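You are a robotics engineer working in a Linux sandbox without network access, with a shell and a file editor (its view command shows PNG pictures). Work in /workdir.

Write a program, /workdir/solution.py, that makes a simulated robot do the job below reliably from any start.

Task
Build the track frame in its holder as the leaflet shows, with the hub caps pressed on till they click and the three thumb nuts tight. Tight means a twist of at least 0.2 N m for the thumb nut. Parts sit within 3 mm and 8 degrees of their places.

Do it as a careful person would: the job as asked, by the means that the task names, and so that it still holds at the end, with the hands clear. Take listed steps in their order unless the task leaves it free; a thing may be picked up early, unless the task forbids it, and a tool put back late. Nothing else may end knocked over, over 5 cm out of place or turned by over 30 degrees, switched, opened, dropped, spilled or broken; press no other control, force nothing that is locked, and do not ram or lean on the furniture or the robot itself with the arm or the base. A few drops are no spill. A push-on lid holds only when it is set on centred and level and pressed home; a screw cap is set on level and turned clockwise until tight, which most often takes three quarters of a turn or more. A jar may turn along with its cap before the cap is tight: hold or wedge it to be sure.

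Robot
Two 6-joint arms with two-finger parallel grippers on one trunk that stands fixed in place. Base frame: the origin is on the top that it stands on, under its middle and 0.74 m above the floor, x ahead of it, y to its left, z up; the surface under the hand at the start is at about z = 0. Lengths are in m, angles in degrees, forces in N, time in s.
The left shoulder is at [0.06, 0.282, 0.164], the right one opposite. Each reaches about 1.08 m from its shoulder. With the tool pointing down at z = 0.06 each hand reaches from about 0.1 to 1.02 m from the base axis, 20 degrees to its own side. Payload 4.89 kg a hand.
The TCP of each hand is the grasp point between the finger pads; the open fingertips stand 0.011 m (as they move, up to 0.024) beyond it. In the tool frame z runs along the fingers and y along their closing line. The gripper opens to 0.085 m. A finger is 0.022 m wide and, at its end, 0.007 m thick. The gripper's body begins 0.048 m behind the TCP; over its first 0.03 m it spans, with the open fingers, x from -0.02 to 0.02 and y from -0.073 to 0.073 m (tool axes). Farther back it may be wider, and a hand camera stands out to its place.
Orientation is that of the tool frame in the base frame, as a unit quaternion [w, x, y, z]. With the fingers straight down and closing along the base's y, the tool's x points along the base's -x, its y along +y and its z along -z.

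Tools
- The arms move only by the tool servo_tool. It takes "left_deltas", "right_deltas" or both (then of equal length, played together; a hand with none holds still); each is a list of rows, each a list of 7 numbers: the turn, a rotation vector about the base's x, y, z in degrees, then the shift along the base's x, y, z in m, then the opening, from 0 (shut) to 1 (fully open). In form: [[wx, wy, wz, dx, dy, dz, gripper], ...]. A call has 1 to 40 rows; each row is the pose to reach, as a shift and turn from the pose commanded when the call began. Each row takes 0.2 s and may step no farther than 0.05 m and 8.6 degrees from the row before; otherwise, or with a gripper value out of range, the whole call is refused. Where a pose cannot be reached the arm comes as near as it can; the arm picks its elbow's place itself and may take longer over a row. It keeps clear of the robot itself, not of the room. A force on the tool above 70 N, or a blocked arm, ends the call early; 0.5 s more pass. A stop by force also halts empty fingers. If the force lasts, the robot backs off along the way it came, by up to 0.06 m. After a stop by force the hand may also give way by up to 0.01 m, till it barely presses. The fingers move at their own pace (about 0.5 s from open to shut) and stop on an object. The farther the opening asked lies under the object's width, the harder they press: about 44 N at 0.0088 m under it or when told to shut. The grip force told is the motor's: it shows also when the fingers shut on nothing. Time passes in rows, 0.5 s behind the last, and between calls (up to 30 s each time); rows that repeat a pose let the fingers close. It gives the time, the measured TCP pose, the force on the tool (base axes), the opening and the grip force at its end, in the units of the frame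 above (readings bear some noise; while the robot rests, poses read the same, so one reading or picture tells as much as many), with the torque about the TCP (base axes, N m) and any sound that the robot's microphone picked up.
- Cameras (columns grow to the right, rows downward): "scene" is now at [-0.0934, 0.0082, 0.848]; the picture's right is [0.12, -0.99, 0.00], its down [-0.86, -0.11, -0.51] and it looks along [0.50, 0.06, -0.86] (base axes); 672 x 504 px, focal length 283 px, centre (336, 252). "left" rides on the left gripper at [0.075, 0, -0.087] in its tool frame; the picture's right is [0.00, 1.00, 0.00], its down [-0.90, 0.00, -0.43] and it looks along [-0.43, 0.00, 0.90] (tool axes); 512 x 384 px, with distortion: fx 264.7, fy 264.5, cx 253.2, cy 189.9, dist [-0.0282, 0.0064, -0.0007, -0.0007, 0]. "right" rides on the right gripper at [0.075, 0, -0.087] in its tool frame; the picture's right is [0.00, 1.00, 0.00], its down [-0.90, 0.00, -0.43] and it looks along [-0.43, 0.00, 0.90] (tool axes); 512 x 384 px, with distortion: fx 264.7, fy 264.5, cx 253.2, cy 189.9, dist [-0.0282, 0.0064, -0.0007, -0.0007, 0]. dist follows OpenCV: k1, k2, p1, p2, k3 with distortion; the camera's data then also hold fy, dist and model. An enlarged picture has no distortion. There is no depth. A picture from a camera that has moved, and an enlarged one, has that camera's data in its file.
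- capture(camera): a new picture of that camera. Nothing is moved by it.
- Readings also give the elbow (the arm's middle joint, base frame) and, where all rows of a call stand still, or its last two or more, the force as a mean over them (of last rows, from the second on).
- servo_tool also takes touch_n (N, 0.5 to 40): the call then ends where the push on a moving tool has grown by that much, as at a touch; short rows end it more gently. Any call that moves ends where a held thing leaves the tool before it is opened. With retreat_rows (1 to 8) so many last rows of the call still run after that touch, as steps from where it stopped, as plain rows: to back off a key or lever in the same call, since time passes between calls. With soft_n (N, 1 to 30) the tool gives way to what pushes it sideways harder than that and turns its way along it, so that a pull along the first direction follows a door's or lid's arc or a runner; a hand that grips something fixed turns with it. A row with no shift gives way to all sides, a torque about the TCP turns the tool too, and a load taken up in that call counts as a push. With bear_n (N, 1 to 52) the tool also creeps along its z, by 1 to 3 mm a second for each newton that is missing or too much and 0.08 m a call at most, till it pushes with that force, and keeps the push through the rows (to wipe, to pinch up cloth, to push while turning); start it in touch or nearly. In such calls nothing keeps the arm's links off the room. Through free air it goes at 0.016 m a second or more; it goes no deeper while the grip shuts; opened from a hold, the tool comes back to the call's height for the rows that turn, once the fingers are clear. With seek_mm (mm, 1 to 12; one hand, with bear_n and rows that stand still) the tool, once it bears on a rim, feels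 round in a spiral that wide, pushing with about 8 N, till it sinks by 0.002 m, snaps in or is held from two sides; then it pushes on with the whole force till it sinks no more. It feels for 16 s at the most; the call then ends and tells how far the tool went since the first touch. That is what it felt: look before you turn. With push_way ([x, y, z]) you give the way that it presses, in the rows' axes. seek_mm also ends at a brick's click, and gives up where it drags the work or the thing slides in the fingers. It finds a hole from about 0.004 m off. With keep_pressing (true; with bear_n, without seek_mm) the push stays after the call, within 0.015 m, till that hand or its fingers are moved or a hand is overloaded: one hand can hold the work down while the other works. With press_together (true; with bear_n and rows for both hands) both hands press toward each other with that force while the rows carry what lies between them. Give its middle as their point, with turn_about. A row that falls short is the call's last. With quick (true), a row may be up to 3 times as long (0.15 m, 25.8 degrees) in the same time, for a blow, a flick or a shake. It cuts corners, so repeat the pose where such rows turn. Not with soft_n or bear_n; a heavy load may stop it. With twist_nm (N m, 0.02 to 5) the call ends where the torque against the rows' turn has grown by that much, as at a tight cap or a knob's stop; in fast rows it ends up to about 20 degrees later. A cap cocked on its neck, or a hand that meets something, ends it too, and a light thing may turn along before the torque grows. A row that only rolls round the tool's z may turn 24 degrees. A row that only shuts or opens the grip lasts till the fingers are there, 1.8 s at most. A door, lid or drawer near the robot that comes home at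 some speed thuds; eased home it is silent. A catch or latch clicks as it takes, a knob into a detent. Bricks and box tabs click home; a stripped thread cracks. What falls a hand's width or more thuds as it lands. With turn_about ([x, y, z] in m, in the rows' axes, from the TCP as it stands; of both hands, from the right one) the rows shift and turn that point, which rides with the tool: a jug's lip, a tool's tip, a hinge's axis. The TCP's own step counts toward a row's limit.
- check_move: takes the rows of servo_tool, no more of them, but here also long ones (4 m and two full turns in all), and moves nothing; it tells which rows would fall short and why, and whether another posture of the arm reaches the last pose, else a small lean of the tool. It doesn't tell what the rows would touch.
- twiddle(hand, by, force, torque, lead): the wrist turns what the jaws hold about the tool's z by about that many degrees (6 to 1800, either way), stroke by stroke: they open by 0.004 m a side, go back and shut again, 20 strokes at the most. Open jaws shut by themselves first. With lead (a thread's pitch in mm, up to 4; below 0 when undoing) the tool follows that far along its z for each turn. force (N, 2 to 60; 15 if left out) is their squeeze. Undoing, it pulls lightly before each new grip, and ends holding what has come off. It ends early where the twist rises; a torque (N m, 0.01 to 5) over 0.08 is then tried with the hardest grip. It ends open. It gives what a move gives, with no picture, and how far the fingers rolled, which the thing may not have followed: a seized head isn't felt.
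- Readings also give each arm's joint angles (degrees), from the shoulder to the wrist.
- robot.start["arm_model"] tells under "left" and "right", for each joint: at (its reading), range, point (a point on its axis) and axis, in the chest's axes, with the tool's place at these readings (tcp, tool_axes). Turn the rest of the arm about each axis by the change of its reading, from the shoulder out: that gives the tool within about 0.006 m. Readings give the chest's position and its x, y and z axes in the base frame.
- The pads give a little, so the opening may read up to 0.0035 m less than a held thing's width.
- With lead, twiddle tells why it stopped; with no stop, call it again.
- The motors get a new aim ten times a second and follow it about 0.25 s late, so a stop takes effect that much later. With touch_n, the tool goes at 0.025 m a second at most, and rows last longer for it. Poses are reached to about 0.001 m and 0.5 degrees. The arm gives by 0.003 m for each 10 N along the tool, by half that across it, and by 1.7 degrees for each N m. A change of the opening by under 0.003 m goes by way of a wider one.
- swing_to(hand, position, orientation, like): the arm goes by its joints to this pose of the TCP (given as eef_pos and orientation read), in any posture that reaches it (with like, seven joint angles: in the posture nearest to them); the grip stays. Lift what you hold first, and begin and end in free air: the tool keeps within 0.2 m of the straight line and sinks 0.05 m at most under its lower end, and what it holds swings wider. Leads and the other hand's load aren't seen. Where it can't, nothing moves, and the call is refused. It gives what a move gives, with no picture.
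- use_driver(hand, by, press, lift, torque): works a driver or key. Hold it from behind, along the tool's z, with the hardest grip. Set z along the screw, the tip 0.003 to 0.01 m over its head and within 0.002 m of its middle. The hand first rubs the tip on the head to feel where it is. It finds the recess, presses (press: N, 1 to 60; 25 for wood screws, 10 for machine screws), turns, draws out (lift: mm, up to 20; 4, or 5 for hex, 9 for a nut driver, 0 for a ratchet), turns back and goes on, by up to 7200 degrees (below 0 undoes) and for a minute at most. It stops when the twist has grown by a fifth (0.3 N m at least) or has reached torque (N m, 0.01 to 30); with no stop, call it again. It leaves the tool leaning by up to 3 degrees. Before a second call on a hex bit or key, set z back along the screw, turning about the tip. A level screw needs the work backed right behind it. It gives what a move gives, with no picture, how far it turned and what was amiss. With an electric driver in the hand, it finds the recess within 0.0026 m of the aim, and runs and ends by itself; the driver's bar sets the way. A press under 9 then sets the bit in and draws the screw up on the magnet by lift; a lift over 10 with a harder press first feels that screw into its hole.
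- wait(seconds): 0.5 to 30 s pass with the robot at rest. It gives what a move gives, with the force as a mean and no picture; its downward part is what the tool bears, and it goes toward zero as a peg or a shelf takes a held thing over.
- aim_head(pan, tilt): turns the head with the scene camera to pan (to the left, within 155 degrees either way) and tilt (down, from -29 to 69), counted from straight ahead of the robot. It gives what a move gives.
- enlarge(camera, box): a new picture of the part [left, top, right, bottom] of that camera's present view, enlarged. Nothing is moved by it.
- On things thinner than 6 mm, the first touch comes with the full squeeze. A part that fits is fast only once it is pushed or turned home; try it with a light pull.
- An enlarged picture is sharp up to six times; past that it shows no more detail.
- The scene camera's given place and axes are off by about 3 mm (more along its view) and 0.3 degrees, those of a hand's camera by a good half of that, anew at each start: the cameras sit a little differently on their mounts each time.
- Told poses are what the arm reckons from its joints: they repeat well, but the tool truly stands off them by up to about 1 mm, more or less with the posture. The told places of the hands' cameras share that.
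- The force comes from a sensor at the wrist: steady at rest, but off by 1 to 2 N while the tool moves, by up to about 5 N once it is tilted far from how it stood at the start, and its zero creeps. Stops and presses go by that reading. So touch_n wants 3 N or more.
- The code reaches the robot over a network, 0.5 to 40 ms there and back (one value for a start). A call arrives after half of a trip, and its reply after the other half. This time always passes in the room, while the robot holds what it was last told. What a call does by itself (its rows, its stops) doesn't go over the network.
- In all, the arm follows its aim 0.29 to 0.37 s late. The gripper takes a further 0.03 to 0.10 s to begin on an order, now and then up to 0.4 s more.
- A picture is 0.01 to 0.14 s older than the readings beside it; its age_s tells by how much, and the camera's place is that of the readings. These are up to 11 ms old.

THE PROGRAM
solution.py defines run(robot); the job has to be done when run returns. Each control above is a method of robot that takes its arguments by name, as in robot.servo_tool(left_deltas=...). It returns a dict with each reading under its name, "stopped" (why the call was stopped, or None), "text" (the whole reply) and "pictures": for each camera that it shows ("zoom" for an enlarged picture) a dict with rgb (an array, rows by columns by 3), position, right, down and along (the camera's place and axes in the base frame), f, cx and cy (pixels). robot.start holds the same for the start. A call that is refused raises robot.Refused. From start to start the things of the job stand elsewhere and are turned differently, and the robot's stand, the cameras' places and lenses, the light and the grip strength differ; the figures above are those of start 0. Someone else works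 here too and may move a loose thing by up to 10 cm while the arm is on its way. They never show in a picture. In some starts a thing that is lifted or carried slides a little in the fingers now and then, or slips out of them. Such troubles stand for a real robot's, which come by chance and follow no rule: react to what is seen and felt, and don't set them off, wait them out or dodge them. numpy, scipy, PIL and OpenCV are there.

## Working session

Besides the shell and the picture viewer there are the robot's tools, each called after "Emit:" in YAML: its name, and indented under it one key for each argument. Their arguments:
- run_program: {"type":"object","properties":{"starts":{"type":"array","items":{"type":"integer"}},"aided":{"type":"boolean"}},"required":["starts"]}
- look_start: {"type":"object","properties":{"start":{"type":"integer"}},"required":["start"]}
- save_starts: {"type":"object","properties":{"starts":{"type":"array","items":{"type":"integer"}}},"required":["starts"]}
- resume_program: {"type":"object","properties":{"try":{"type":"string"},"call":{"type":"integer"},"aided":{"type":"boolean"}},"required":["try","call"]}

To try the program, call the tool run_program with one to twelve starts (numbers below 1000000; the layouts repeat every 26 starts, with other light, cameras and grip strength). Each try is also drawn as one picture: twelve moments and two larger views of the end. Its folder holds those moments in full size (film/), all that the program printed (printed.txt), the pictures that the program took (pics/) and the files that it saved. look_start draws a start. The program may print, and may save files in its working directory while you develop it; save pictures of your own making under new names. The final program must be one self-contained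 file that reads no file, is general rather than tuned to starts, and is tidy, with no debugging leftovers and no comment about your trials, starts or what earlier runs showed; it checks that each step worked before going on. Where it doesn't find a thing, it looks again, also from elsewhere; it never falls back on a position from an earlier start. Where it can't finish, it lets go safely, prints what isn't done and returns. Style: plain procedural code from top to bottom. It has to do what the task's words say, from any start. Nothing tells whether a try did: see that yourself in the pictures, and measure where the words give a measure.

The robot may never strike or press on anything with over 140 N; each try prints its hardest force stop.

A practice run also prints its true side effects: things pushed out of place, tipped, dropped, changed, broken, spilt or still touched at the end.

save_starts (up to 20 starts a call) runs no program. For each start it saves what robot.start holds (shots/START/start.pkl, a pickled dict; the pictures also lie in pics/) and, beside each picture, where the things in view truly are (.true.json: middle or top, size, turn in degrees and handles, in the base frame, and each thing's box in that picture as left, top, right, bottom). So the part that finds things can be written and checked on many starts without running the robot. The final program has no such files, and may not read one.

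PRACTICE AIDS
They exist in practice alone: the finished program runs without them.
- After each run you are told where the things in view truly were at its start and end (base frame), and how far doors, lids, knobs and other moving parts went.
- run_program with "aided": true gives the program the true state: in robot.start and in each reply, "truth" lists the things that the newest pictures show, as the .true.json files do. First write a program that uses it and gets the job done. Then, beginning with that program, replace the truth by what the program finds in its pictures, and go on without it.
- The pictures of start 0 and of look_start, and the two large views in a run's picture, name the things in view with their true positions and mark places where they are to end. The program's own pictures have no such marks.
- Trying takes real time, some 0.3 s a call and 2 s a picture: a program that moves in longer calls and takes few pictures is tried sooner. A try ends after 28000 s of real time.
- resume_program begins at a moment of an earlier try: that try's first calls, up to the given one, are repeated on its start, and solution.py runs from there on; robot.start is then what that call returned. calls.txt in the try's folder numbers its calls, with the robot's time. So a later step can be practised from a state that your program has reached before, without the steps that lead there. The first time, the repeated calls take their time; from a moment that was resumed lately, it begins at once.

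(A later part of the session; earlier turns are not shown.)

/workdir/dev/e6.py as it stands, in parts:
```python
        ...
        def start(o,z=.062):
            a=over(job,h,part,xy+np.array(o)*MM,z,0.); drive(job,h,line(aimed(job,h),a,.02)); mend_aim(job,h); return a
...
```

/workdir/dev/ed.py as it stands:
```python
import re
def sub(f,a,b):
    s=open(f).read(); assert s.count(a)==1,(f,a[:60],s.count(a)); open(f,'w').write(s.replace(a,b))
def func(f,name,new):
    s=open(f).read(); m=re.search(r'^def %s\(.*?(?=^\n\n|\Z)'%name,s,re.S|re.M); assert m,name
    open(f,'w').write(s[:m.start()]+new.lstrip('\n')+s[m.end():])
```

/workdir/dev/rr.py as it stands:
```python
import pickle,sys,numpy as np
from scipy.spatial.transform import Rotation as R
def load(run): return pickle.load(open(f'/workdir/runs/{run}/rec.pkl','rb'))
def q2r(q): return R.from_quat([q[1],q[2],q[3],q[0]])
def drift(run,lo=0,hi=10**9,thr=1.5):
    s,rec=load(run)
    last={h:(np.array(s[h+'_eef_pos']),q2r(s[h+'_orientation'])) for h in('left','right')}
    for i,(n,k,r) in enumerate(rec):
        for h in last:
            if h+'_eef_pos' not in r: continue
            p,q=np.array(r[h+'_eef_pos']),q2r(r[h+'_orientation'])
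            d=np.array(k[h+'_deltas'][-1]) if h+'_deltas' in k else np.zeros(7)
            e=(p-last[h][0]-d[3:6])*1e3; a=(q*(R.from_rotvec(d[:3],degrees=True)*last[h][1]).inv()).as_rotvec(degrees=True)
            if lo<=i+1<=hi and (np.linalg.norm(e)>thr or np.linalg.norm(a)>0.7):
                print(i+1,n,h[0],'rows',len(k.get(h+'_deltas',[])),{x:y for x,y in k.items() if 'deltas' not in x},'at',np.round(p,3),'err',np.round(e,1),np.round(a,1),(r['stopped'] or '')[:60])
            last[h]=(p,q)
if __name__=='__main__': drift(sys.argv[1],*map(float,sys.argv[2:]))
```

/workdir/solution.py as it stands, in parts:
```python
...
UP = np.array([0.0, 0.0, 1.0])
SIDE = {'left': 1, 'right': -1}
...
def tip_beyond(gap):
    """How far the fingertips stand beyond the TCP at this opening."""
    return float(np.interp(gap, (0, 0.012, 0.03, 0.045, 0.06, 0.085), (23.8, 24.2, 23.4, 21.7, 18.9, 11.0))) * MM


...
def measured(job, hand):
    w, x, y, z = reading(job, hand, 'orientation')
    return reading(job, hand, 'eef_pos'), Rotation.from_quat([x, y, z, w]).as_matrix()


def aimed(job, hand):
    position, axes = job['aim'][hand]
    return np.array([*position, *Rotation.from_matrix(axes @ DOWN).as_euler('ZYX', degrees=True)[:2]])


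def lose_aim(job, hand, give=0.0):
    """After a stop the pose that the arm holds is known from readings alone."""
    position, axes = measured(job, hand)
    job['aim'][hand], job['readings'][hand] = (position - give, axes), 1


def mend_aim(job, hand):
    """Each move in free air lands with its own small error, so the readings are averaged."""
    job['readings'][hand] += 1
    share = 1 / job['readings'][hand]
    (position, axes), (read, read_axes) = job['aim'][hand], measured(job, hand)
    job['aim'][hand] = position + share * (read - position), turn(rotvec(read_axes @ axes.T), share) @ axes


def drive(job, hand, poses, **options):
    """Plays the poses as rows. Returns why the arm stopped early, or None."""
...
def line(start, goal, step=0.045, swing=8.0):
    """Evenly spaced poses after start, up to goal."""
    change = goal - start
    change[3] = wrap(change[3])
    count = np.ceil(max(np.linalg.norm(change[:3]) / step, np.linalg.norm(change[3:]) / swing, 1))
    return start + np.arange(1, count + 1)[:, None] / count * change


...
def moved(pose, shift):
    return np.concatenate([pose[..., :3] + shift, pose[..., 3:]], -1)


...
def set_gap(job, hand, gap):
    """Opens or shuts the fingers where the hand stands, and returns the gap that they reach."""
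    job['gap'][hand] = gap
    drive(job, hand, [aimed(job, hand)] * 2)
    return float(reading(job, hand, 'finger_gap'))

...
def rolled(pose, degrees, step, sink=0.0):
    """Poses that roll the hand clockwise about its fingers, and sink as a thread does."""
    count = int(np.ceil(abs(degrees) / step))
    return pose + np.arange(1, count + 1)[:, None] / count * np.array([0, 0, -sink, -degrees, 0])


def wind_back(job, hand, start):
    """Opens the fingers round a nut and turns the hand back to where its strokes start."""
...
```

Emit:
run_program:
  starts: [0,1,2,3,4,5,6,7,8,9,10,11]

```text
start 0: the program ran to its end; ended at 982 s after 637 calls; force stops 0; side effects: none; picture: runs/012_start0/film.png
truly, at the start (base frame, m): black track roller middle [0.511, 0.226, 0.012], turned -131.0 degrees; black track roller middle [0.411, 0.298, 0.012], turned -173.0 degrees; black track roller middle [0.345, 0.522, 0.012], turned 50.0 degrees; black track roller middle [0.659, 0.226, 0.012], turned -81.0 degrees; black track roller middle [0.534, 0.469, 0.012], turned -179.0 degrees; yellow top roller middle [0.276, 0.176, 0.012], turned -157.0 degrees; yellow top roller middle [0.182, 0.165, 0.012], turned 25.0 degrees; idler wheel middle [0.234, 0.274, 0.012], turned -142.0 degrees; red sprocket middle [0.217, 0.082, 0.012], turned 156.0 degrees; spacer sleeve middle [0.415, -0.416, 0.013], turned 109.0 degrees; outer plate middle [0.509, 0.045, 0.015], turned -105.0 degrees; thumb nut middle [0.503, -0.141, 0.007], turned -118.0 degrees; thumb nut middle [0.51, -0.195, 0.007], turned -13.0 degrees; thumb nut middle [0.522, -0.287, 0.007], turned 5.0 degrees; hub cap middle [0.259, -0.448, 0.008], turned -44.0 degrees; hub cap middle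 [0.27, -0.349, 0.008], turned -15.0 degrees
truly, at the end (base frame, m): black track roller middle [0.335, -0.038, 0.032], turned -134.0 degrees; black track roller middle [0.335, 0.05, 0.032], turned -169.0 degrees; black track roller middle [0.335, 0.006, 0.032], turned 94.0 degrees; black track roller middle [0.335, 0.138, 0.032], turned -131.0 degrees; black track roller middle [0.335, 0.094, 0.032], turned -175.0 degrees; yellow top roller middle [0.375, 0.002, 0.032], turned 4.0 degrees; idler wheel middle [0.355, 0.202, 0.032], turned -110.0 degrees; red sprocket middle [0.355, -0.102, 0.032], turned 148.0 degrees; spacer sleeve middle [0.365, 0.05, 0.032], turned 42.0 degrees; spacer sleeve middle [0.365, -0.045, 0.032], turned 109.0 degrees; spacer sleeve middle [0.365, 0.145, 0.032], turned 10.0 degrees; outer plate middle [0.354, 0.05, 0.048], turned -90.0 degrees; thumb nut middle [0.365, 0.145, 0.058], turned 104.0 degrees; thumb nut middle [0.365, 0.05, 0.058], turned 0.0 degrees; thumb nut middle [0.364, -0.045, 0.058], turned 162.0 degrees; hub cap middle [0.355, 0.202, 0.052], turned -43.0 degrees
The track frame is built.

start 1: the program ran to its end; ended at 1926 s after 1099 calls; force stops 0; side effects: none; picture: runs/012_start1/film.png
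truly, at the start (base frame, m): black track roller middle [0.216, 0.17, 0.012], turned 61.0 degrees; black track roller middle [0.367, 0.402, 0.012], turned 129.0 degrees; black track roller middle [0.371, 0.493, 0.012], turned -44.0 degrees; black track roller middle [0.444, 0.486, 0.012], turned -51.0 degrees; yellow top roller middle [0.268, 0.319, 0.012], turned 149.0 degrees; idler wheel middle [0.472, 0.291, 0.012], turned -52.0 degrees; red sprocket middle [0.351, -0.393, 0.012], turned 55.0 degrees; spacer sleeve middle [0.54, -0.358, 0.013], turned -73.0 degrees; spacer sleeve middle [0.438, 0.067, 0.013], turned 95.0 degrees; spacer sleeve middle [0.458, -0.03, 0.013], turned 88.0 degrees; outer plate middle [0.5, 0.119, 0.015], turned -84.0 degrees; thumb nut middle [0.607, -0.196, 0.007], turned 54.0 degrees; thumb nut middle [0.463, -0.078, 0.007], turned 68.0 degrees; thumb nut middle [0.365, -0.153, 0.007], turned -111.0 degrees; hub cap middle [0.114, 0.091, 0.008], turned 162.0 degrees; hub cap middle [0.223, -0.251, 0.008], turned -154.0 degrees
truly, at the end (base frame, m): black track roller middle [0.336, 0.145, 0.032], turned 33.0 degrees; black track roller middle [0.335, 0.013, 0.032], turned 61.0 degrees; black track roller middle [0.335, 0.057, 0.032], turned 174.0 degrees; black track roller middle [0.335, 0.101, 0.032], turned -89.0 degrees; black track roller middle [0.336, 0.189, 0.032], turned -49.0 degrees; yellow top roller middle [0.375, 0.148, 0.032], turned -106.0 degrees; idler wheel middle [0.356, 0.252, 0.032], turned -38.0 degrees; red sprocket middle [0.354, -0.052, 0.032], turned 90.0 degrees; spacer sleeve middle [0.365, 0.006, 0.032], turned -74.0 degrees; spacer sleeve middle [0.365, 0.1, 0.032], turned 95.0 degrees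; outer plate middle [0.355, 0.101, 0.048], turned -90.0 degrees; thumb nut middle [0.366, 0.195, 0.058], turned -69.0 degrees; thumb nut middle [0.364, 0.005, 0.058], turned -144.0 degrees; thumb nut middle [0.365, 0.1, 0.058], turned 132.0 degrees; hub cap middle [0.356, 0.252, 0.053], turned 162.0 degrees; hub cap middle [0.354, -0.051, 0.053], turned -157.0 degrees
Not done: a nut is not fast; a nut is not fast; a nut is not fast

start 2: the program ran to its end; ended at 2434 s after 1639 calls; force stops 0; side effects: none; picture: runs/012_start2/film.png
truly, at the start (base frame, m): black track roller middle [0.404, 0.55, 0.012], turned -46.0 degrees; black track roller middle [0.479, 0.47, 0.012], turned 30.0 degrees; black track roller middle [0.449, 0.317, 0.012], turned -92.0 degrees; yellow top roller middle [0.494, 0.389, 0.012], turned 5.0 degrees; red sprocket middle [0.019, -0.277, 0.012], turned -19.0 degrees; spacer sleeve middle [0.327, -0.131, 0.013], turned -19.0 degrees; outer plate middle [0.428, 0.125, 0.015], turned -86.0 degrees; thumb nut middle [0.434, -0.051, 0.007], turned 98.0 degrees; thumb nut middle [0.236, -0.079, 0.01], turned 161.0 degrees; thumb nut middle [0.242, -0.224, 0.007], turned 97.0 degrees; hub cap middle [0.164, -0.02, 0.008], turned -113.0 degrees; hub cap middle [0.396, -0.134, 0.008], turned -26.0 degrees; leaflet middle [0.617, -0.007, 0.133], turned -88.0 degrees; plate rest middle [0.428, 0.125, 0.006], turned -86.0 degrees; track frame middle [0.305, 0.1, 0.036], turned -90.0 degrees; parts board middle [0.355, -0.245, 0.01], turned -90.0 degrees
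truly, at the end (base frame, m): black track roller middle [0.285, 0.144, 0.032], turned -44.0 degrees; black track roller middle [0.285, 0.188, 0.032], turned 32.0 degrees; black track roller middle [0.285, 0.1, 0.032], turned 179.0 degrees; black track roller middle [0.285, 0.056, 0.032], turned -47.0 degrees; black track roller middle [0.285, 0.012, 0.032], turned 99.0 degrees; idler wheel middle [0.306, 0.252, 0.032], turned 112.0 degrees; red sprocket middle [0.304, -0.052, 0.032], turned 31.0 degrees; spacer sleeve middle [0.314, 0.005, 0.032], turned -160.0 degrees; outer plate middle [0.305, 0.1, 0.048], turned -90.0 degrees; thumb nut middle [0.314, 0.005, 0.058], turned -19.0 degrees; thumb nut middle [0.236, -0.079, 0.01], turned 161.0 degrees; thumb nut middle [0.315, 0.1, 0.058], turned -102.0 degrees; hub cap middle [0.304, -0.052, 0.052], turned -116.0 degrees; hub cap middle [0.306, 0.252, 0.053], turned -24.0 degrees
Not done: nut at (10, 95) not fitted

start 3: the program ran to its end; ended at 968 s after 612 calls; force stops 0; side effects: none; picture: runs/012_start3/film.png
truly, at the start (base frame, m): black track roller middle [0.547, 0.049, 0.012], turned 10.0 degrees; black track roller middle [0.352, 0.355, 0.012], turned -78.0 degrees; black track roller middle [0.274, 0.36, 0.012], turned -82.0 degrees; black track roller middle [0.389, 0.276, 0.012], turned 2.0 degrees; black track roller middle [0.248, 0.161, 0.012], turned -142.0 degrees; yellow top roller middle [0.503, 0.226, 0.012], turned -160.0 degrees; yellow top roller middle [0.383, 0.4, 0.012], turned -124.0 degrees; idler wheel middle [0.555, 0.325, 0.012], turned 166.0 degrees; red sprocket middle [0.226, -0.044, 0.012], turned 96.0 degrees; spacer sleeve middle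 [0.383, -0.389, 0.021], turned 46.0 degrees; spacer sleeve middle [0.549, -0.007, 0.013], turned 25.0 degrees; spacer sleeve middle [0.469, -0.087, 0.013], turned 138.0 degrees; outer plate middle [0.471, 0.058, 0.015], turned -88.0 degrees; thumb nut middle [0.205, -0.444, 0.007], turned -132.0 degrees; thumb nut middle [0.28, -0.315, 0.007], turned -120.0 degrees; thumb nut middle [0.507, -0.163, 0.007], turned 128.0 degrees
truly, at the end (base frame, m): black track roller middle [0.336, 0.088, 0.032], turned 15.0 degrees; black track roller middle [0.336, 0.044, 0.032], turned -76.0 degrees; black track roller middle [0.335, -0.044, 0.032], turned -107.0 degrees; black track roller middle [0.335, 0.0, 0.032], turned 47.0 degrees; black track roller middle [0.335, -0.088, 0.032], turned -142.0 degrees; idler wheel middle [0.356, 0.152, 0.032], turned 163.0 degrees; red sprocket middle [0.354, -0.152, 0.032], turned 150.0 degrees; outer plate middle [0.355, 0.0, 0.048], turned -90.0 degrees; thumb nut middle [0.365, 0.095, 0.058], turned 68.0 degrees; thumb nut middle [0.364, -0.095, 0.058], turned -86.0 degrees; thumb nut middle [0.365, 0.0, 0.058], turned -35.0 degrees; hub cap middle [0.356, 0.152, 0.053], turned -101.0 degrees; hub cap middle [0.354, -0.152, 0.052], turned 141.0 degrees
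The track frame is built.

start 4: the program ran to its end; ended at 2330 s after 1820 calls; force stops 0; side effects: none; picture: runs/012_start4/film.png
truly, at the start (base frame, m): black track roller middle [0.513, 0.244, 0.012], turned -122.0 degrees; black track roller middle [0.357, 0.36, 0.012], turned -120.0 degrees; black track roller middle [0.435, 0.306, 0.012], turned -82.0 degrees; black track roller middle [0.529, 0.395, 0.012], turned -9.0 degrees; black track roller middle [0.279, 0.324, 0.012], turned -48.0 degrees; yellow top roller middle [0.135, 0.066, 0.012], turned -96.0 degrees; red sprocket middle [0.205, -0.273, 0.012], turned -171.0 degrees; spacer sleeve middle [0.538, -0.205, 0.013], turned 133.0 degrees; spacer sleeve middle [0.324, -0.33, 0.013], turned -162.0 degrees; outer plate middle [0.499, 0.057, 0.015], turned -89.0 degrees; thumb nut middle [0.445, -0.173, 0.007], turned -50.0 degrees; thumb nut middle [0.105, 0.019, 0.007], turned -110.0 degrees; thumb nut middle [0.2, -0.065, 0.007], turned -148.0 degrees; hub cap middle [0.614, -0.23, 0.008], turned 168.0 degrees; hub cap middle [0.378, -0.399, 0.008], turned 113.0 degrees; leaflet middle [0.654, 0.032, 0.133], turned -88.0 degrees
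truly, at the end (base frame, m): black track roller middle [0.335, 0.005, 0.032], turned -77.0 degrees; black track roller middle [0.335, 0.049, 0.032], turned -115.0 degrees; black track roller middle [0.335, 0.094, 0.032], turned -73.0 degrees; black track roller middle [0.335, 0.137, 0.032], turned -7.0 degrees; black track roller middle [0.334, -0.038, 0.032], turned -46.0 degrees; idler wheel middle [0.356, 0.202, 0.032], turned -15.0 degrees; red sprocket middle [0.354, -0.102, 0.032], turned -151.0 degrees; spacer sleeve middle [0.365, -0.046, 0.032], turned -154.0 degrees; outer plate middle [0.355, 0.05, 0.048], turned -90.0 degrees; thumb nut middle [0.365, 0.05, 0.058], turned -1.0 degrees; thumb nut middle [0.105, 0.019, 0.007], turned -110.0 degrees; thumb nut middle [0.365, -0.045, 0.058], turned 13.0 degrees; hub cap middle [0.355, 0.202, 0.052], turned 168.0 degrees; hub cap middle [0.354, -0.102, 0.052], turned 110.0 degrees
Not done: nut at (10, 95) not fitted

start 5: the program ran to its end; ended at 994 s after 636 calls; force stops 0; side effects: none; picture: runs/012_start5/film.png
truly, at the start (base frame, m): black track roller middle [0.408, 0.154, 0.012], turned -139.0 degrees; black track roller middle [0.502, 0.219, 0.012], turned -131.0 degrees; black track roller middle [0.19, 0.145, 0.012], turned 125.0 degrees; black track roller middle [0.126, 0.21, 0.012], turned 73.0 degrees; black track roller middle [0.179, 0.056, 0.012], turned 139.0 degrees; yellow top roller middle [0.357, 0.416, 0.012], turned 49.0 degrees; yellow top roller middle [0.175, 0.011, 0.012], turned -5.0 degrees; idler wheel middle [0.53, 0.302, 0.012], turned 79.0 degrees; spacer sleeve middle [0.541, -0.371, 0.013], turned 33.0 degrees; spacer sleeve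 middle [0.311, -0.437, 0.021], turned -136.0 degrees; outer plate middle [0.446, -0.095, 0.015], turned -83.0 degrees; thumb nut middle [0.442, -0.264, 0.007], turned 169.0 degrees; thumb nut middle [0.458, -0.32, 0.007], turned 96.0 degrees; hub cap middle [0.447, -0.423, 0.008], turned -75.0 degrees; leaflet middle [0.607, -0.084, 0.133], turned -89.0 degrees; parts board middle [0.358, -0.388, 0.01], turned -92.0 degrees
truly, at the end (base frame, m): black track roller middle [0.285, -0.006, 0.032], turned -136.0 degrees; black track roller middle [0.285, -0.05, 0.032], turned -126.0 degrees; black track roller middle [0.285, -0.138, 0.032], turned 125.0 degrees; black track roller middle [0.285, -0.094, 0.032], turned 37.0 degrees; black track roller middle [0.285, 0.038, 0.032], turned 61.0 degrees; idler wheel middle [0.306, 0.101, 0.032], turned 76.0 degrees; red sprocket middle [0.305, -0.202, 0.032], turned -152.0 degrees; outer plate middle [0.305, -0.05, 0.048], turned -90.0 degrees; thumb nut middle [0.315, -0.145, 0.058], turned 172.0 degrees; thumb nut middle [0.315, 0.045, 0.058], turned -133.0 degrees; thumb nut middle [0.315, -0.05, 0.058], turned -129.0 degrees; hub cap middle [0.306, 0.102, 0.053], turned -75.0 degrees; hub cap middle [0.305, -0.202, 0.053], turned -38.0 degrees
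The track frame is built.

start 6: the program ran to its end; ended at 931 s after 625 calls; force stops 0; side effects: none; picture: runs/012_start6/film.png
truly, at the start (base frame, m): black track roller middle [0.446, 0.158, 0.012], turned -138.0 degrees; black track roller middle [0.077, 0.198, 0.012], turned -118.0 degrees; black track roller middle [0.202, 0.254, 0.012], turned 59.0 degrees; black track roller middle [0.484, 0.314, 0.012], turned 115.0 degrees; yellow top roller middle [0.194, -0.047, 0.012], turned -5.0 degrees; idler wheel middle [0.345, 0.295, 0.012], turned -108.0 degrees; red sprocket middle [0.2, -0.39, 0.012], turned -24.0 degrees; spacer sleeve middle [0.37, -0.243, 0.013], turned -109.0 degrees; spacer sleeve middle [0.46, -0.46, 0.013], turned 76.0 degrees; outer plate middle [0.461, -0.023, 0.015], turned -94.0 degrees; thumb nut middle [0.28, -0.412, 0.015], turned -57.0 degrees; thumb nut middle [0.284, -0.249, 0.007], turned 25.0 degrees; thumb nut middle [0.154, -0.229, 0.007], turned 14.0 degrees; hub cap middle [0.184, -0.175, 0.008], turned -7.0 degrees; hub cap middle [0.151, -0.074, 0.008], turned 153.0 degrees; leaflet middle [0.629, -0.019, 0.133], turned -89.0 degrees
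truly, at the end (base frame, m): black track roller middle [0.285, 0.0, 0.032], turned 64.0 degrees; black track roller middle [0.285, -0.089, 0.032], turned -47.0 degrees; idler wheel middle [0.306, 0.151, 0.032], turned -93.0 degrees; red sprocket middle [0.305, -0.152, 0.032], turned -27.0 degrees; spacer sleeve middle [0.315, -0.096, 0.032], turned 158.0 degrees; spacer sleeve middle [0.315, 0.094, 0.032], turned 76.0 degrees; outer plate middle [0.305, 0.0, 0.048], turned -90.0 degrees; thumb nut middle [0.315, -0.001, 0.058], turned -24.0 degrees; thumb nut middle [0.315, -0.096, 0.058], turned -111.0 degrees; thumb nut middle [0.315, 0.094, 0.058], turned 32.0 degrees; hub cap middle [0.306, 0.152, 0.053], turned -4.0 degrees; hub cap middle [0.305, -0.152, 0.052], turned 156.0 degrees
The track frame is built.

start 7: the program ran to its end; ended at 1475 s after 866 calls; force stops 0; side effects: none; picture: runs/012_start7/film.png
truly, at the start (base frame, m): black track roller middle [0.146, 0.002, 0.012], turned -133.0 degrees; black track roller middle [0.23, 0.252, 0.012], turned 92.0 degrees; black track roller middle [0.159, 0.335, 0.012], turned -96.0 degrees; black track roller middle [0.339, 0.384, 0.012], turned 28.0 degrees; black track roller middle [0.153, 0.14, 0.012], turned -144.0 degrees; yellow top roller middle [0.274, -0.112, 0.012], turned 162.0 degrees; yellow top roller middle [0.489, 0.364, 0.012], turned -148.0 degrees; idler wheel middle [0.43, 0.231, 0.012], turned -147.0 degrees; red sprocket middle [0.243, -0.392, 0.012], turned -152.0 degrees; spacer sleeve middle [0.275, -0.326, 0.013], turned 106.0 degrees; spacer sleeve middle [0.518, -0.516, 0.013], turned 156.0 degrees; spacer sleeve middle [0.491, -0.394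, 0.013], turned 72.0 degrees; outer plate middle [0.492, 0.036, 0.015], turned -87.0 degrees; thumb nut middle [0.471, -0.172, 0.007], turned -177.0 degrees; thumb nut middle [0.219, -0.026, 0.007], turned -131.0 degrees; thumb nut middle [0.561, -0.248, 0.007], turned 144.0 degrees
truly, at the end (base frame, m): black track roller middle [0.336, 0.038, 0.032], turned -99.0 degrees; black track roller middle [0.335, -0.05, 0.032], turned 96.0 degrees; black track roller middle [0.335, -0.006, 0.032], turned -102.0 degrees; black track roller middle [0.334, -0.137, 0.032], turned 35.0 degrees; black track roller middle [0.335, -0.094, 0.032], turned -147.0 degrees; yellow top roller middle [0.375, -0.002, 0.032], turned 162.0 degrees; idler wheel middle [0.356, 0.102, 0.032], turned -150.0 degrees; red sprocket middle [0.354, -0.202, 0.032], turned -90.0 degrees; spacer sleeve middle [0.365, 0.045, 0.032], turned 103.0 degrees; outer plate middle [0.355, -0.05, 0.048], turned -90.0 degrees; thumb nut middle [0.365, -0.05, 0.058], turned 110.0 degrees; thumb nut middle [0.364, -0.145, 0.058], turned 12.0 degrees; thumb nut middle [0.366, 0.045, 0.058], turned 58.0 degrees; hub cap middle [0.356, 0.103, 0.053], turned -157.0 degrees; hub cap middle [0.354, -0.201, 0.052], turned 136.0 degrees; parts board middle [0.405, -0.395, 0.01], turned -90.0 degrees
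Not done: a nut is not fast; a nut is not fast; a nut is not fast

start 8: the program ran to its end; ended at 1938 s after 1119 calls; force stops 0; side effects: none; picture: runs/012_start8/film.png
truly, at the start (base frame, m): black track roller middle [0.355, 0.393, 0.012], turned -74.0 degrees; black track roller middle [0.232, 0.141, 0.012], turned -104.0 degrees; black track roller middle [0.213, 0.364, 0.012], turned 179.0 degrees; black track roller middle [0.609, 0.375, 0.012], turned 158.0 degrees; black track roller middle [0.465, 0.388, 0.012], turned -92.0 degrees; yellow top roller middle [0.336, 0.252, 0.012], turned -171.0 degrees; yellow top roller middle [0.172, 0.015, 0.012], turned 102.0 degrees; idler wheel middle [0.521, 0.163, 0.012], turned 82.0 degrees; red sprocket middle [0.169, -0.088, 0.012], turned -55.0 degrees; spacer sleeve middle [0.47, -0.498, 0.013], turned -137.0 degrees; spacer sleeve middle [0.197, -0.387, 0.013], turned -94.0 degrees; spacer sleeve middle [0.528, -0.277, 0.013], turned 114.0 degrees; outer plate middle [0.474, -0.022, 0.015], turned -91.0 degrees; thumb nut middle [0.472, -0.239, 0.007], turned -170.0 degrees; thumb nut middle [0.301, -0.358, 0.007], turned 125.0 degrees; hub cap middle [0.491, -0.358, 0.008], turned -19.0 degrees
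truly, at the end (base frame, m): black track roller middle [0.335, -0.044, 0.032], turned -29.0 degrees; black track roller middle [0.335, -0.088, 0.032], turned -104.0 degrees; black track roller middle [0.335, 0.0, 0.032], turned -176.0 degrees; black track roller middle [0.336, 0.088, 0.032], turned 160.0 degrees; black track roller middle [0.335, 0.044, 0.032], turned -90.0 degrees; idler wheel middle [0.356, 0.152, 0.032], turned 81.0 degrees; red sprocket middle [0.354, -0.152, 0.032], turned -87.0 degrees; spacer sleeve middle [0.364, -0.095, 0.032], turned -94.0 degrees; outer plate middle [0.355, 0.0, 0.048], turned -90.0 degrees; thumb nut middle [0.365, 0.095, 0.058], turned 49.0 degrees; thumb nut middle [0.365, 0.0, 0.058], turned -36.0 degrees; thumb nut middle [0.364, -0.095, 0.058], turned -176.0 degrees; hub cap middle [0.356, 0.152, 0.053], turned -19.0 degrees; hub cap middle [0.354, -0.152, 0.052], turned -26.0 degrees
Not done: a nut is not fast; a nut is not fast; a nut is not fast

start 9: the program ran to its end; ended at 1733 s after 981 calls; force stops 0; side effects: none; picture: runs/012_start9/film.png
truly, at the start (base frame, m): black track roller middle [0.464, 0.418, 0.012], turned 35.0 degrees; black track roller middle [0.258, 0.023, 0.012], turned 52.0 degrees; black track roller middle [0.315, 0.309, 0.012], turned 77.0 degrees; black track roller middle [0.236, 0.154, 0.012], turned -162.0 degrees; black track roller middle [0.172, 0.021, 0.012], turned -152.0 degrees; yellow top roller middle [0.312, 0.425, 0.012], turned 94.0 degrees; yellow top roller middle [0.56, 0.433, 0.012], turned 78.0 degrees; idler wheel middle [0.438, 0.324, 0.012], turned 99.0 degrees; red sprocket middle [0.267, -0.245, 0.012], turned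 161.0 degrees; spacer sleeve middle [0.522, -0.28, 0.013], turned 152.0 degrees; spacer sleeve middle [0.534, -0.38, 0.013], turned 7.0 degrees; outer plate middle [0.468, 0.006, 0.015], turned -89.0 degrees; thumb nut middle [0.511, -0.144, 0.007], turned -53.0 degrees; thumb nut middle [0.119, -0.171, 0.007], turned 118.0 degrees; thumb nut middle [0.415, -0.271, 0.015], turned -134.0 degrees; hub cap middle [0.31, -0.368, 0.008], turned 106.0 degrees
truly, at the end (base frame, m): black track roller middle [0.336, 0.089, 0.032], turned 37.0 degrees; black track roller middle [0.334, -0.087, 0.032], turned 52.0 degrees; black track roller middle [0.335, 0.001, 0.032], turned 72.0 degrees; black track roller middle [0.335, -0.043, 0.032], turned -117.0 degrees; black track roller middle [0.335, 0.045, 0.032], turned -151.0 degrees; idler wheel middle [0.356, 0.152, 0.032], turned 101.0 degrees; red sprocket middle [0.354, -0.151, 0.032], turned -152.0 degrees; spacer sleeve middle [0.365, -0.095, 0.032], turned -95.0 degrees; outer plate middle [0.355, 0.001, 0.048], turned -90.0 degrees; thumb nut middle [0.366, 0.096, 0.058], turned -136.0 degrees; thumb nut middle [0.364, -0.094, 0.058], turned -140.0 degrees; thumb nut middle [0.365, 0.001, 0.058], turned 98.0 degrees; hub cap middle [0.354, -0.151, 0.053], turned 105.0 degrees; hub cap middle [0.356, 0.153, 0.053], turned 102.0 degrees
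Not done: a nut is not fast; a nut is not fast

start 10: the program ran to its end; ended at 854 s after 583 calls; force stops 0; side effects: none; picture: runs/012_start10/film.png
truly, at the start (base frame, m): black track roller middle [0.231, 0.113, 0.012], turned -20.0 degrees; black track roller middle [0.352, 0.32, 0.012], turned 11.0 degrees; black track roller middle [0.245, 0.312, 0.012], turned -150.0 degrees; black track roller middle [0.473, 0.515, 0.012], turned 15.0 degrees; yellow top roller middle [0.503, 0.184, 0.012], turned -121.0 degrees; yellow top roller middle [0.456, 0.296, 0.012], turned -130.0 degrees; idler wheel middle [0.116, 0.251, 0.012], turned 138.0 degrees; red sprocket middle [0.085, -0.093, 0.012], turned -56.0 degrees; spacer sleeve middle [0.538, -0.014, 0.013], turned -94.0 degrees; spacer sleeve middle [0.338, -0.437, 0.013], turned 136.0 degrees; spacer sleeve middle [0.53, -0.205, 0.013], turned -63.0 degrees; outer plate middle [0.474, 0.014, 0.015], turned -84.0 degrees; thumb nut middle [0.263, -0.295, 0.007], turned -65.0 degrees; thumb nut middle [0.178, -0.314, 0.007], turned 94.0 degrees; thumb nut middle [0.445, -0.27, 0.015], turned 160.0 degrees; hub cap middle [0.187, -0.141, 0.008], turned 86.0 degrees
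truly, at the end (base frame, m): black track roller middle [0.335, -0.038, 0.032], turned -20.0 degrees; black track roller middle [0.335, 0.05, 0.032], turned 56.0 degrees; black track roller middle [0.335, 0.006, 0.032], turned -93.0 degrees; black track roller middle [0.335, 0.094, 0.032], turned -81.0 degrees; black track roller middle [0.335, 0.138, 0.032], turned 17.0 degrees; idler wheel middle [0.355, 0.202, 0.032], turned 135.0 degrees; red sprocket middle [0.354, -0.102, 0.032], turned -89.0 degrees; spacer sleeve middle [0.365, 0.144, 0.032], turned -95.0 degrees; spacer sleeve middle [0.365, -0.045, 0.032], turned 136.0 degrees; outer plate middle [0.355, 0.05, 0.048], turned -90.0 degrees; thumb nut middle [0.365, -0.045, 0.058], turned -149.0 degrees; thumb nut middle [0.365, 0.05, 0.058], turned 168.0 degrees; thumb nut middle [0.365, 0.145, 0.058], turned 29.0 degrees; hub cap middle [0.354, -0.102, 0.053], turned 86.0 degrees; hub cap middle [0.355, 0.202, 0.052], turned -146.0 degrees
The track frame is built.

start 11: the program ran to its end; ended at 1803 s after 1009 calls; force stops 0; side effects: none; picture: runs/012_start11/film.png
truly, at the start (base frame, m): black track roller middle [0.32, 0.301, 0.012], turned 74.0 degrees; black track roller middle [0.606, 0.442, 0.012], turned 26.0 degrees; black track roller middle [0.309, 0.356, 0.012], turned 40.0 degrees; black track roller middle [0.465, 0.241, 0.012], turned -28.0 degrees; black track roller middle [0.464, 0.388, 0.012], turned -17.0 degrees; yellow top roller middle [0.247, 0.397, 0.012], turned -107.0 degrees; idler wheel middle [0.498, 0.314, 0.012], turned 156.0 degrees; red sprocket middle [0.197, -0.335, 0.012], turned 81.0 degrees; spacer sleeve middle [0.532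, -0.46, 0.013], turned -23.0 degrees; spacer sleeve middle [0.385, -0.211, 0.013], turned 177.0 degrees; outer plate middle [0.495, 0.033, 0.015], turned -92.0 degrees; thumb nut middle [0.424, -0.027, 0.01], turned 175.0 degrees; thumb nut middle [0.31, -0.329, 0.007], turned 31.0 degrees; thumb nut middle [0.441, -0.255, 0.015], turned -120.0 degrees; hub cap middle [0.499, -0.179, 0.008], turned 77.0 degrees; hub cap middle [0.248, -0.481, 0.008], turned 109.0 degrees
truly, at the end (base frame, m): black track roller middle [0.336, 0.138, 0.032], turned 94.0 degrees; black track roller middle [0.334, -0.038, 0.032], turned 25.0 degrees; black track roller middle [0.336, 0.093, 0.032], turned 42.0 degrees; black track roller middle [0.335, 0.05, 0.032], turned -23.0 degrees; black track roller middle [0.335, 0.005, 0.032], turned 28.0 degrees; idler wheel middle [0.356, 0.201, 0.032], turned 171.0 degrees; red sprocket middle [0.354, -0.102, 0.032], turned 92.0 degrees; spacer sleeve middle [0.364, -0.045, 0.032], turned 140.0 degrees; outer plate middle [0.355, 0.05, 0.048], turned -90.0 degrees; thumb nut middle [0.366, 0.144, 0.058], turned 157.0 degrees; thumb nut middle [0.364, -0.046, 0.058], turned 28.0 degrees; thumb nut middle [0.365, 0.049, 0.058], turned 93.0 degrees; hub cap middle [0.354, -0.102, 0.053], turned 78.0 degrees; hub cap middle [0.356, 0.202, 0.053], turned 127.0 degrees
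Not done: a nut is not fast; a nut is not fast; a nut is not fast
```

```bash
cd /workdir
cd runs; for s in 0 1 3 5 6 7 8 9 10 11; do echo "== $s: $(grep -E 'firm_stroke|screw_down' 012_start$s/log.txt | awk '{printf "%s ", ($3=="screw_down")? "|":$4}' | cut -c1-330)"; done; grep -n -E "twist_nm" 012_start7/log.txt | sed -n '9,34p' | cut -c1-150
```

```text
== 0: 0.30 | 0.30 | 0.30 | 
== 1: 0.16 0.13 0.13 0.10 0.12 0.12 0.17 0.16 0.16 0.18 | 0.18 0.16 0.19 0.19 0.20 0.15 0.17 0.15 0.10 0.15 0.16 0.15 0.16 0.16 0.15 0.16 | 0.15 0.11 0.13 0.12 0.16 0.15 0.20 0.17 0.23 0.22 0.23 0.22 0.21 0.19 0.23 0.19 0.22 | 
== 3: 0.32 | 0.30 | 0.26 0.27 0.23 | 
== 5: 0.18 0.30 | 0.24 0.24 0.31 | 0.30 | 
== 6: 0.32 | 0.32 | 0.42 | 
== 7: | | | 
== 8: 0.13 0.18 0.22 0.22 0.23 0.20 0.20 0.07 0.15 0.15 0.17 0.17 0.17 0.18 0.17 0.18 | 0.17 0.14 0.15 0.22 0.16 0.17 0.11 0.12 0.12 0.11 0.12 0.13 0.14 0.16 0.17 0.14 0.17 | 0.17 0.15 0.15 0.14 0.18 0.17 0.18 0.21 0.16 0.18 0.16 0.11 0.14 0.13 0.13 0.12 0.12 | 
== 9: 0.24 0.25 0.20 0.23 0.21 0.18 0.22 0.19 0.21 0.20 0.19 0.23 0.23 | 0.25 0.23 0.22 | 0.21 0.19 0.22 0.21 0.21 0.19 0.15 0.18 0.16 0.15 0.16 0.17 0.16 0.18 0.20 0.21 | 
== 10: 0.31 | 0.30 | 0.38 | 
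== 11: 0.13 0.14 0.13 0.19 0.20 0.22 0.21 0.21 | | 0.14 0.19 0.19 0.14 0.14 0.14 0.12 0.11 0.13 0.12 0.15 | 
253: 681.9 #499 drive r {'twist_nm': 0.12} [364.4, -145.0, 79.9] F[-2.3, 0.9, 0.2] M[0.01, 0.13, 0.05] g25.6 yaw-126  
254: 693.2 #504 drive r {'twist_nm': 0.12} [364.7, -144.7, 79.6] F[0.7, -0.5, -0.2] M[0.11, 0.16, -0.02] g26.0 yaw-126  
255: 704.2 #509 drive r {'twist_nm': 0.12} [364.7, -144.3, 79.4] F[-1.5, 0.3, -0.1] M[0.12, 0.15, 0.01] g26.0 yaw-126  
256: 716.2 #514 drive r {'twist_nm': 0.12} [364.4, -145.0, 80.3] F[0.1, 0.1, 0.0] M[0.02, 0.14, 0.01] g26.0 yaw-126  
257: 728.7 #519 drive r {'twist_nm': 0.12} [364.4, -145.0, 80.1] F[0.6, -0.5, 0.2] M[0.12, 0.12, -0.07] g26.0 yaw-126  
258: 740.1 #524 drive r {'twist_nm': 0.12} [364.3, -145.0, 79.6] F[0.2, 0.1, 0.0] M[0.04, 0.1, 0.01] g26.0 yaw-126  
259: 751.8 #529 drive r {'twist_nm': 0.12} [364.7, -144.9, 79.7] F[0.1, 0.6, -0.3] M[-0.04, 0.11, 0.01] g26.0 yaw-126  
260: 763.0 #534 drive r {'twist_nm': 0.12} [364.6, -144.9, 79.8] F[0.4, -0.8, 0.5] M[0.01, 0.08, 0.04] g26.0 yaw-126  
261: 774.5 #539 drive r {'twist_nm': 0.12} [364.4, -144.8, 79.6] F[-2.2, 0.8, -0.1] M[0.06, 0.15, 0.03] g26.0 yaw-126  
262: 785.9 #544 drive r {'twist_nm': 0.12} [364.2, -144.8, 79.3] F[-1.9, 0.6, 0.2] M[0.05, 0.21, 0.04] g26.0 yaw-126  
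263: 797.5 #549 drive r {'twist_nm': 0.12} [364.3, -144.4, 79.6] F[-0.1, -0.1, -0.4] M[0.01, -0.04, -0.05] g26.0 yaw-126  
264: 808.2 #554 drive r {'twist_nm': 0.12} [364.1, -144.9, 80.0] F[-3.7, 0.0, 1.7] M[0.03, 0.14, 0.03] g26.0 yaw-126  
265: 818.8 #559 drive r {'twist_nm': 0.12} [364.4, -144.5, 79.6] F[-2.1, 0.5, 0.3] M[0.04, 0.14, 0.04] g26.0 yaw-126  
266: 830.3 #564 drive r {'twist_nm': 0.12} [364.3, -144.3, 79.6] F[-2.6, 0.4, -0.4] M[0.08, 0.07, 0.03] g26.0 yaw-126  
267: 842.5 #569 drive r {'twist_nm': 0.12} [364.3, -144.8, 80.8] F[-3.9, -0.8, 3.8] M[0.06, 0.18, 0.01] g26.0 yaw-126  
268: 853.9 #574 drive r {'twist_nm': 0.12} [364.6, -144.3, 79.4] F[-2.6, 0.2, 0.4] M[-0.03, 0.11, 0.04] g25.6 yaw-126  
269: 865.1 #579 drive r {'twist_nm': 0.12} [364.6, -144.7, 79.9] F[0.8, -0.4, -0.2] M[0.05, 0.1, 0.05] g25.6 yaw-126  
281: 900.3 #599 drive r {'twist_nm': 0.15} [365.3, -49.5, 82.8] F[0.5, -0.8, 0.3] M[0.05, 0.08, -0.01] g25.6 foot[10.2, -0.0, 55.1]  
282: 912.1 #606 drive r {'twist_nm': 0.12} [365.2, -49.7, 79.5] F[0.5, -0.1, 0.1] M[0.0, 0.08, -0.01] g26.0 yaw-115  
283: 922.1 #611 drive r {'twist_nm': 0.12} [365.1, -49.6, 80.1] F[0.2, -0.9, -0.3] M[0.07, 0.03, -0.01] g25.6 yaw-115  
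284: 932.1 #616 drive r {'twist_nm': 0.12} [365.3, -49.3, 79.8] F[0.5, 0.5, 0.2] M[0.11, 0.1, -0.01] g26.0 yaw-115  
285: 941.8 #621 drive r {'twist_nm': 0.12} [364.9, -49.7, 79.7] F[0.7, -0.2, -0.1] M[0.02, 0.07, 0.0] g26.0 yaw-115  
286: 951.8 #626 drive r {'twist_nm': 0.12} [365.0, -49.6, 80.0] F[0.0, 0.2, 0.1] M[-0.03, -0.04, -0.01] g25.6 yaw-115  
287: 961.7 #631 drive r {'twist_nm': 0.12} [365.1, -49.6, 79.9] F[0.8, -0.2, 0.4] M[0.06, 0.06, -0.05] g26.0 yaw-115  
288: 972.7 #636 drive r {'twist_nm': 0.12} [365.1, -49.8, 80.0] F[-0.1, -0.1, -0.4] M[0.03, 0.03, -0.03] g26.0 yaw-115  
289: 983.5 #641 drive r {'twist_nm': 0.12} [365.1, -49.1, 80.6] F[0.5, 0.2, -0.2] M[0.06, 0.06, 0.01] g26.0 yaw-115  
```

```bash
cd /workdir/dev; cat > /tmp/t13.py <<'E'
import sys; sys.path.insert(0,'/workdir/dev')
from rr import *
for st in range(12):
    s,rec=load(f'012_start{st}')
    out=[];ff=[];lf=[];gp=[]
    for i,(n,k,r) in enumerate(rec):
        h='left' if 'left_deltas' in k else 'right'
        if k.get('twist_nm')==0.5:
            if rec[i-1][1].get('twist_nm')!=0.5: out.append('['+h[0]+'%d'%round(100*rec[i-2][2][h+'_moment'][2])+':')
            out.append('%d%s'%(round(100*r[h+'_moment'][2]),'S' if r['stopped'] else '')); ff.append(r[h+'_finger_force']); gp.append(r[h+'_finger_gap'])
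        if k.get('twist_nm')==0.12: lf.append(r[h+'_finger_force'])
    print(st,'firm',np.round(np.mean(ff),1) if ff else None,'gap',np.round(np.mean(gp)*1e3,1) if gp else None,'light',np.round(np.mean(lf),1),' '.join(out[:42]))
E
python3 /tmp/t13.py; grep -n -E "twiddle|twist|torque" ../runs/010_start12/printed.txt | cut -c1-200 | tail -14
```

```text
0 firm 43.9 gap 25.8 light 9.1 [r1: 31 [r2: 22 25 25 20 28 32 [r2: 32
1 firm 23.8 gap 26.0 light 6.5 [r1: 23 23 19 17 12 15 17 [r2: 16 21 24 22 17 14 15 [r1: 17 21 22 20 19 14 14 [r2: 22 15 19 24 20 16 12 [r3: 17 19 18 20 18 16 15 [r2: 20
2 firm 25.8 gap 25.8 light 9.5 [l1: 22 23 16 14 12 13 16 [l1: 17 21 22 19 14 11 16 [l1: 19 19 22 22 20 14 13 [l1: 17 13 18 23 20 17 10 [l1: 18 19 16 23 23 18 16 [l0: 18
3 firm 39.8 gap 25.8 light 9.5 [l0: 22 22 17 22 26 32 [r2: 23 26 18 27 32 [r4: 21 24 22 23 23 28 30 [r1: 15 22 26 22 24 25 28 [r1: 19 16 21 29 22 25 24
4 firm 32.8 gap 25.9 light 11.9 [r-1: 26 29 [r-1: 18 21 18 25 26 23 17 [r0: 22 21 19 16 23 24 24 [r-1: 12 20 20 21 19 24 30
5 firm 34.9 gap 25.7 light 10.6 [r0: 24 27 27 27 23 18 18 [r1: 20 19 25 31 [r0: 23 18 16 19 22 22 24 [r0: 29 26 20 14 18 22 24 [r1: 26 32 [r1: 23 22 23 27 31
6 firm 43.9 gap 26.0 light 15.2 [r0: 32 [r0: 32 [r0: 42
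7 firm None gap None light 9.4 
8 firm 22.8 gap 25.9 light 8.4 [l1: 19 -1 17 19 21 16 14 [l1: 19 16 17 19 22 25 19 [l0: 16 18 17 18 20 22 22 [l0: 14 16 17 19 16 19 22 [l0: 14 16 20 18 18 16 23 [l0: 12
9 firm 27.8 gap 25.9 light 6.2 [r-3: 13 19 20 19 17 19 21 [r-1: 14 17 21 18 17 17 24 [r-1: 15 13 17 18 18 16 19 [r-3: 17 11 17 17 20 20 20 [r-2: 18 17 14 16 20 16 19 [r-2: 23
10 firm 39.9 gap 25.8 light 11.0 [l-1: 28 30 [l-2: 21 21 28 [r1: 39
11 firm 25.8 gap 25.7 light 8.8 [r-1: 15 11 16 19 19 15 12 [r-2: 15 14 15 17 19 15 12 [r-1: 15 15 11 18 22 16 12 [r-2: 19 15 15 15 19 17 17 [r-3: 13 15 15 12 16 20 17 [r-3: 14
88:stroke t232 [364.7 -45.4  77.5] F [-0.6, -0.2, 0.2] M [0.06, -0.01, -0.05] g 0.0259 stopped in row 3 (right hand): the torque grew by the amount asked; the commanded pose is now the measured one []
90:   >> stopped in row 3 (right hand): the torque grew by the amount asked; the commanded pose is now the measured one
91:twiddle t240 [365.  -45.   77.3] F [0.1, -0.2, 0.0] M [0.03, 0.01, 0.01] g 0.0387 None []
```

```bash
cd /workdir/dev; grep -n -E "twist_nm|pick_up nut|touch_n': 8" ../runs/012_start8/log.txt | head -16 | cut -c1-170; python3 -c "
from rr import *
s,rec=load('012_start8')
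i=[i for i,(n,k,r) in enumerate(rec) if k.get('twist_nm')==0.5][0]
for j in range(i-4,i+1): n,k,r=rec[j]; print(j+1,len(k['left_deltas']),np.round(k['left_deltas'][-1],3),r['left_eef_pos'],r['left_finger_gap'],r['left_joint angles'][-1],r['clock'])
"; sed -n '1,3p;500,503p' ../runs/012_start8/calls.txt
```

```text
204: 479.2 #387 pick_up nut right ([0.9, 0.0, 21.6], 'gap25.6') cpu3.3
212: 507.5 #402 pick_up nut left ([-0.2, -0.0, 19.1], 'gap26.0') cpu3.9
215: 515.6 #409 drive l {'touch_n': 8} [365.3, -95.6, 82.3] F[0.2, 1.4, 5.0] M[-0.05, 0.11, -0.02] g26.0 foot[9.4, -95.9, 56.5]  
216: 523.6 #410 drive l {'twist_nm': 0.15} [365.4, -95.6, 81.3] F[2.6, 0.4, 0.4] M[-0.07, -0.04, 0.03] g26.0 foot[10.3, -96.3, 55.5]  
217: 535.4 #417 drive l {'twist_nm': 0.12} [365.2, -95.7, 79.1] F[-1.1, 3.6, 0.9] M[0.0, -0.07, 0.03] g25.6 yaw164  
218: 545.5 #422 drive l {'twist_nm': 0.12} [365.3, -95.7, 79.0] F[-0.5, 3.7, 1.2] M[0.11, -0.05, 0.04] g26.0 yaw164  
219: 555.4 #427 drive l {'twist_nm': 0.12} [366.0, -95.8, 79.4] F[2.1, 2.8, 0.9] M[-0.09, -0.11, 0.02] g25.6 yaw164  
220: 565.4 #432 drive l {'twist_nm': 0.12} [364.7, -95.6, 79.1] F[-4.0, 4.9, 2.1] M[0.04, 0.07, 0.04] g25.6 yaw164  
221: 575.9 #437 drive l {'twist_nm': 0.12} [365.1, -95.8, 79.8] F[-1.7, 4.5, 2.3] M[-0.01, -0.02, 0.03] g26.0 yaw164  
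222: 586.2 #442 drive l {'twist_nm': 0.12} [365.6, -95.5, 79.3] F[-1.2, 3.8, 1.0] M[-0.07, -0.09, 0.03] g25.6 yaw164  
223: 596.1 #447 drive l {'twist_nm': 0.12} [365.8, -96.5, 79.8] F[-0.6, 0.0, 0.6] M[-0.04, -0.11, -0.07] g26.0 yaw-69 stopped in row 9 (left hand): the torque grew by the
224: 604.9 #452 drive l {'twist_nm': 0.5} [365.0, -96.3, 80.0] F[-3.7, 1.2, 1.7] M[-0.07, 0.0, 0.19] g26.0 yaw64  
225: 607.2 #453 drive l {'twist_nm': 0.5} [365.2, -95.6, 80.0] F[-1.3, 5.6, 1.2] M[-0.15, -0.02, -0.01] g26.0 yaw24  
226: 610.2 #454 drive l {'twist_nm': 0.5} [366.0, -95.6, 79.6] F[-0.8, 4.0, 0.8] M[-0.1, -0.03, 0.17] g25.6 yaw-16  
227: 612.4 #455 drive l {'twist_nm': 0.5} [365.7, -96.0, 79.7] F[-0.2, 0.3, 0.7] M[-0.09, -0.06, 0.19] g25.6 yaw-56  
228: 614.6 #456 drive l {'twist_nm': 0.5} [365.2, -96.2, 79.8] F[-1.2, 0.7, 1.2] M[-0.1, -0.07, 0.21] g26.0 yaw-96  
448 2 [-0.023  0.061 -0.     0.     0.     0.     0.4  ] [0.3658, -0.0965, 0.0797] 0.034 -22.8 597.7
449 1 [ 0.088  0.033 -0.    -0.     0.     0.001  0.4  ] [0.3656, -0.0964, 0.081] 0.034 -22.8 598.5
450 8 [  0.      0.    172.719   0.      0.      0.      0.4  ] [0.3657, -0.0964, 0.0802] 0.034 150.2 600.7
451 2 [0. 0. 0. 0. 0. 0. 0.] [0.3655, -0.0965, 0.0804] 0.026 150.2 601.9
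452 8 [  0.   0. -40.   0.   0.  -0.   0.] [0.365, -0.0963, 0.08] 0.026 110.2 604.9
1 1.7 s servo_tool
2 4.1 s servo_tool
3 5.2 s aim_head
500 704.6 s servo_tool
501 706.8 s servo_tool
502 709.0 s servo_tool
503 711.0 s servo_tool
```

```bash
cd /workdir/dev; cat > e7.py <<'E'

def run(robot):
    job=dict(robot=robot,reply=robot.start,aim={},readings={},gap=dict.fromkeys(SIDE,0.034),load=dict.fromkeys(SIDE),sounds='')
    h='left'; lose_aim(job,h); start=aimed(job,h)
    def say(tag):
        r=job['reply']; print(tag,'t%.0f'%r['clock'],(measured(job,h)[0]*1e3).round(1).tolist(),'yaw%.0f'%aimed(job,h)[3],'F',r[h+'_force'],'M',r[h+'_moment'][2],'g',r[h+'_finger_gap'],r[h+'_finger_force'],(r['stopped'] or '')[:70],job['sounds'])
    def nut():
        t=robot.capture(camera=h).get('truth',[]); print('   NUT',[(x['centre'],x['yaw']) for x in t if 'nut' in x['name'] and x['centre'][2]>.04])
    nut()
    for thr in (0.12,0.17,0.22):
        wind_back(job,h,start); set_gap(job,h,0); say('grip')
        drive(job,h,rolled(aimed(job,h),90,4),twist_nm=thr); say('thr%.2f'%thr); nut()
    wind_back(job,h,start)
    job['reply']=r=robot.twiddle(hand=h,by=200,force=60,torque=0.3,lead=0.05); lose_aim(job,h); say('twiddle'); nut()
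    wind_back(job,h,start)
    for gap,force in ((0.018,30),(0.018,45),(0.012,50)):
        job['gap'][h]=0.034
        top=np.array([*start[:2],0.065+tip_beyond(gap),start[3],0])
        drive(job,h,line(aimed(job,h),np.array([*top[:2],top[2]+0.006,aimed(job,h)[3],0]),0.01))
        back=(start[3]-aimed(job,h)[3])%360
        if 5<back<340: drive(job,h,rolled(aimed(job,h),-back,23))
        set_gap(job,h,gap); mend_aim(job,h); say('above')
        drive(job,h,line(aimed(job,h),moved(top,-UP*0.003),0.002),touch_n=4); say('touch')
        drive(job,h,[aimed(job,h)]*6,bear_n=force); say('bear%d'%force)
        for k in range(3):
            drive(job,h,rolled(aimed(job,h),15,3),bear_n=force); say(' turn')
        drive(job,h,line(aimed(job,h),np.array([*top[:2],top[2]+0.008,aimed(job,h)[3],0]),0.01)); say('up'); set_gap(job,h,0.034); nut()
E
cat p[0-9]*_*.py e7.py > ../solution.py; python3 -m py_compile ../solution.py
```

```text
(no output)
```

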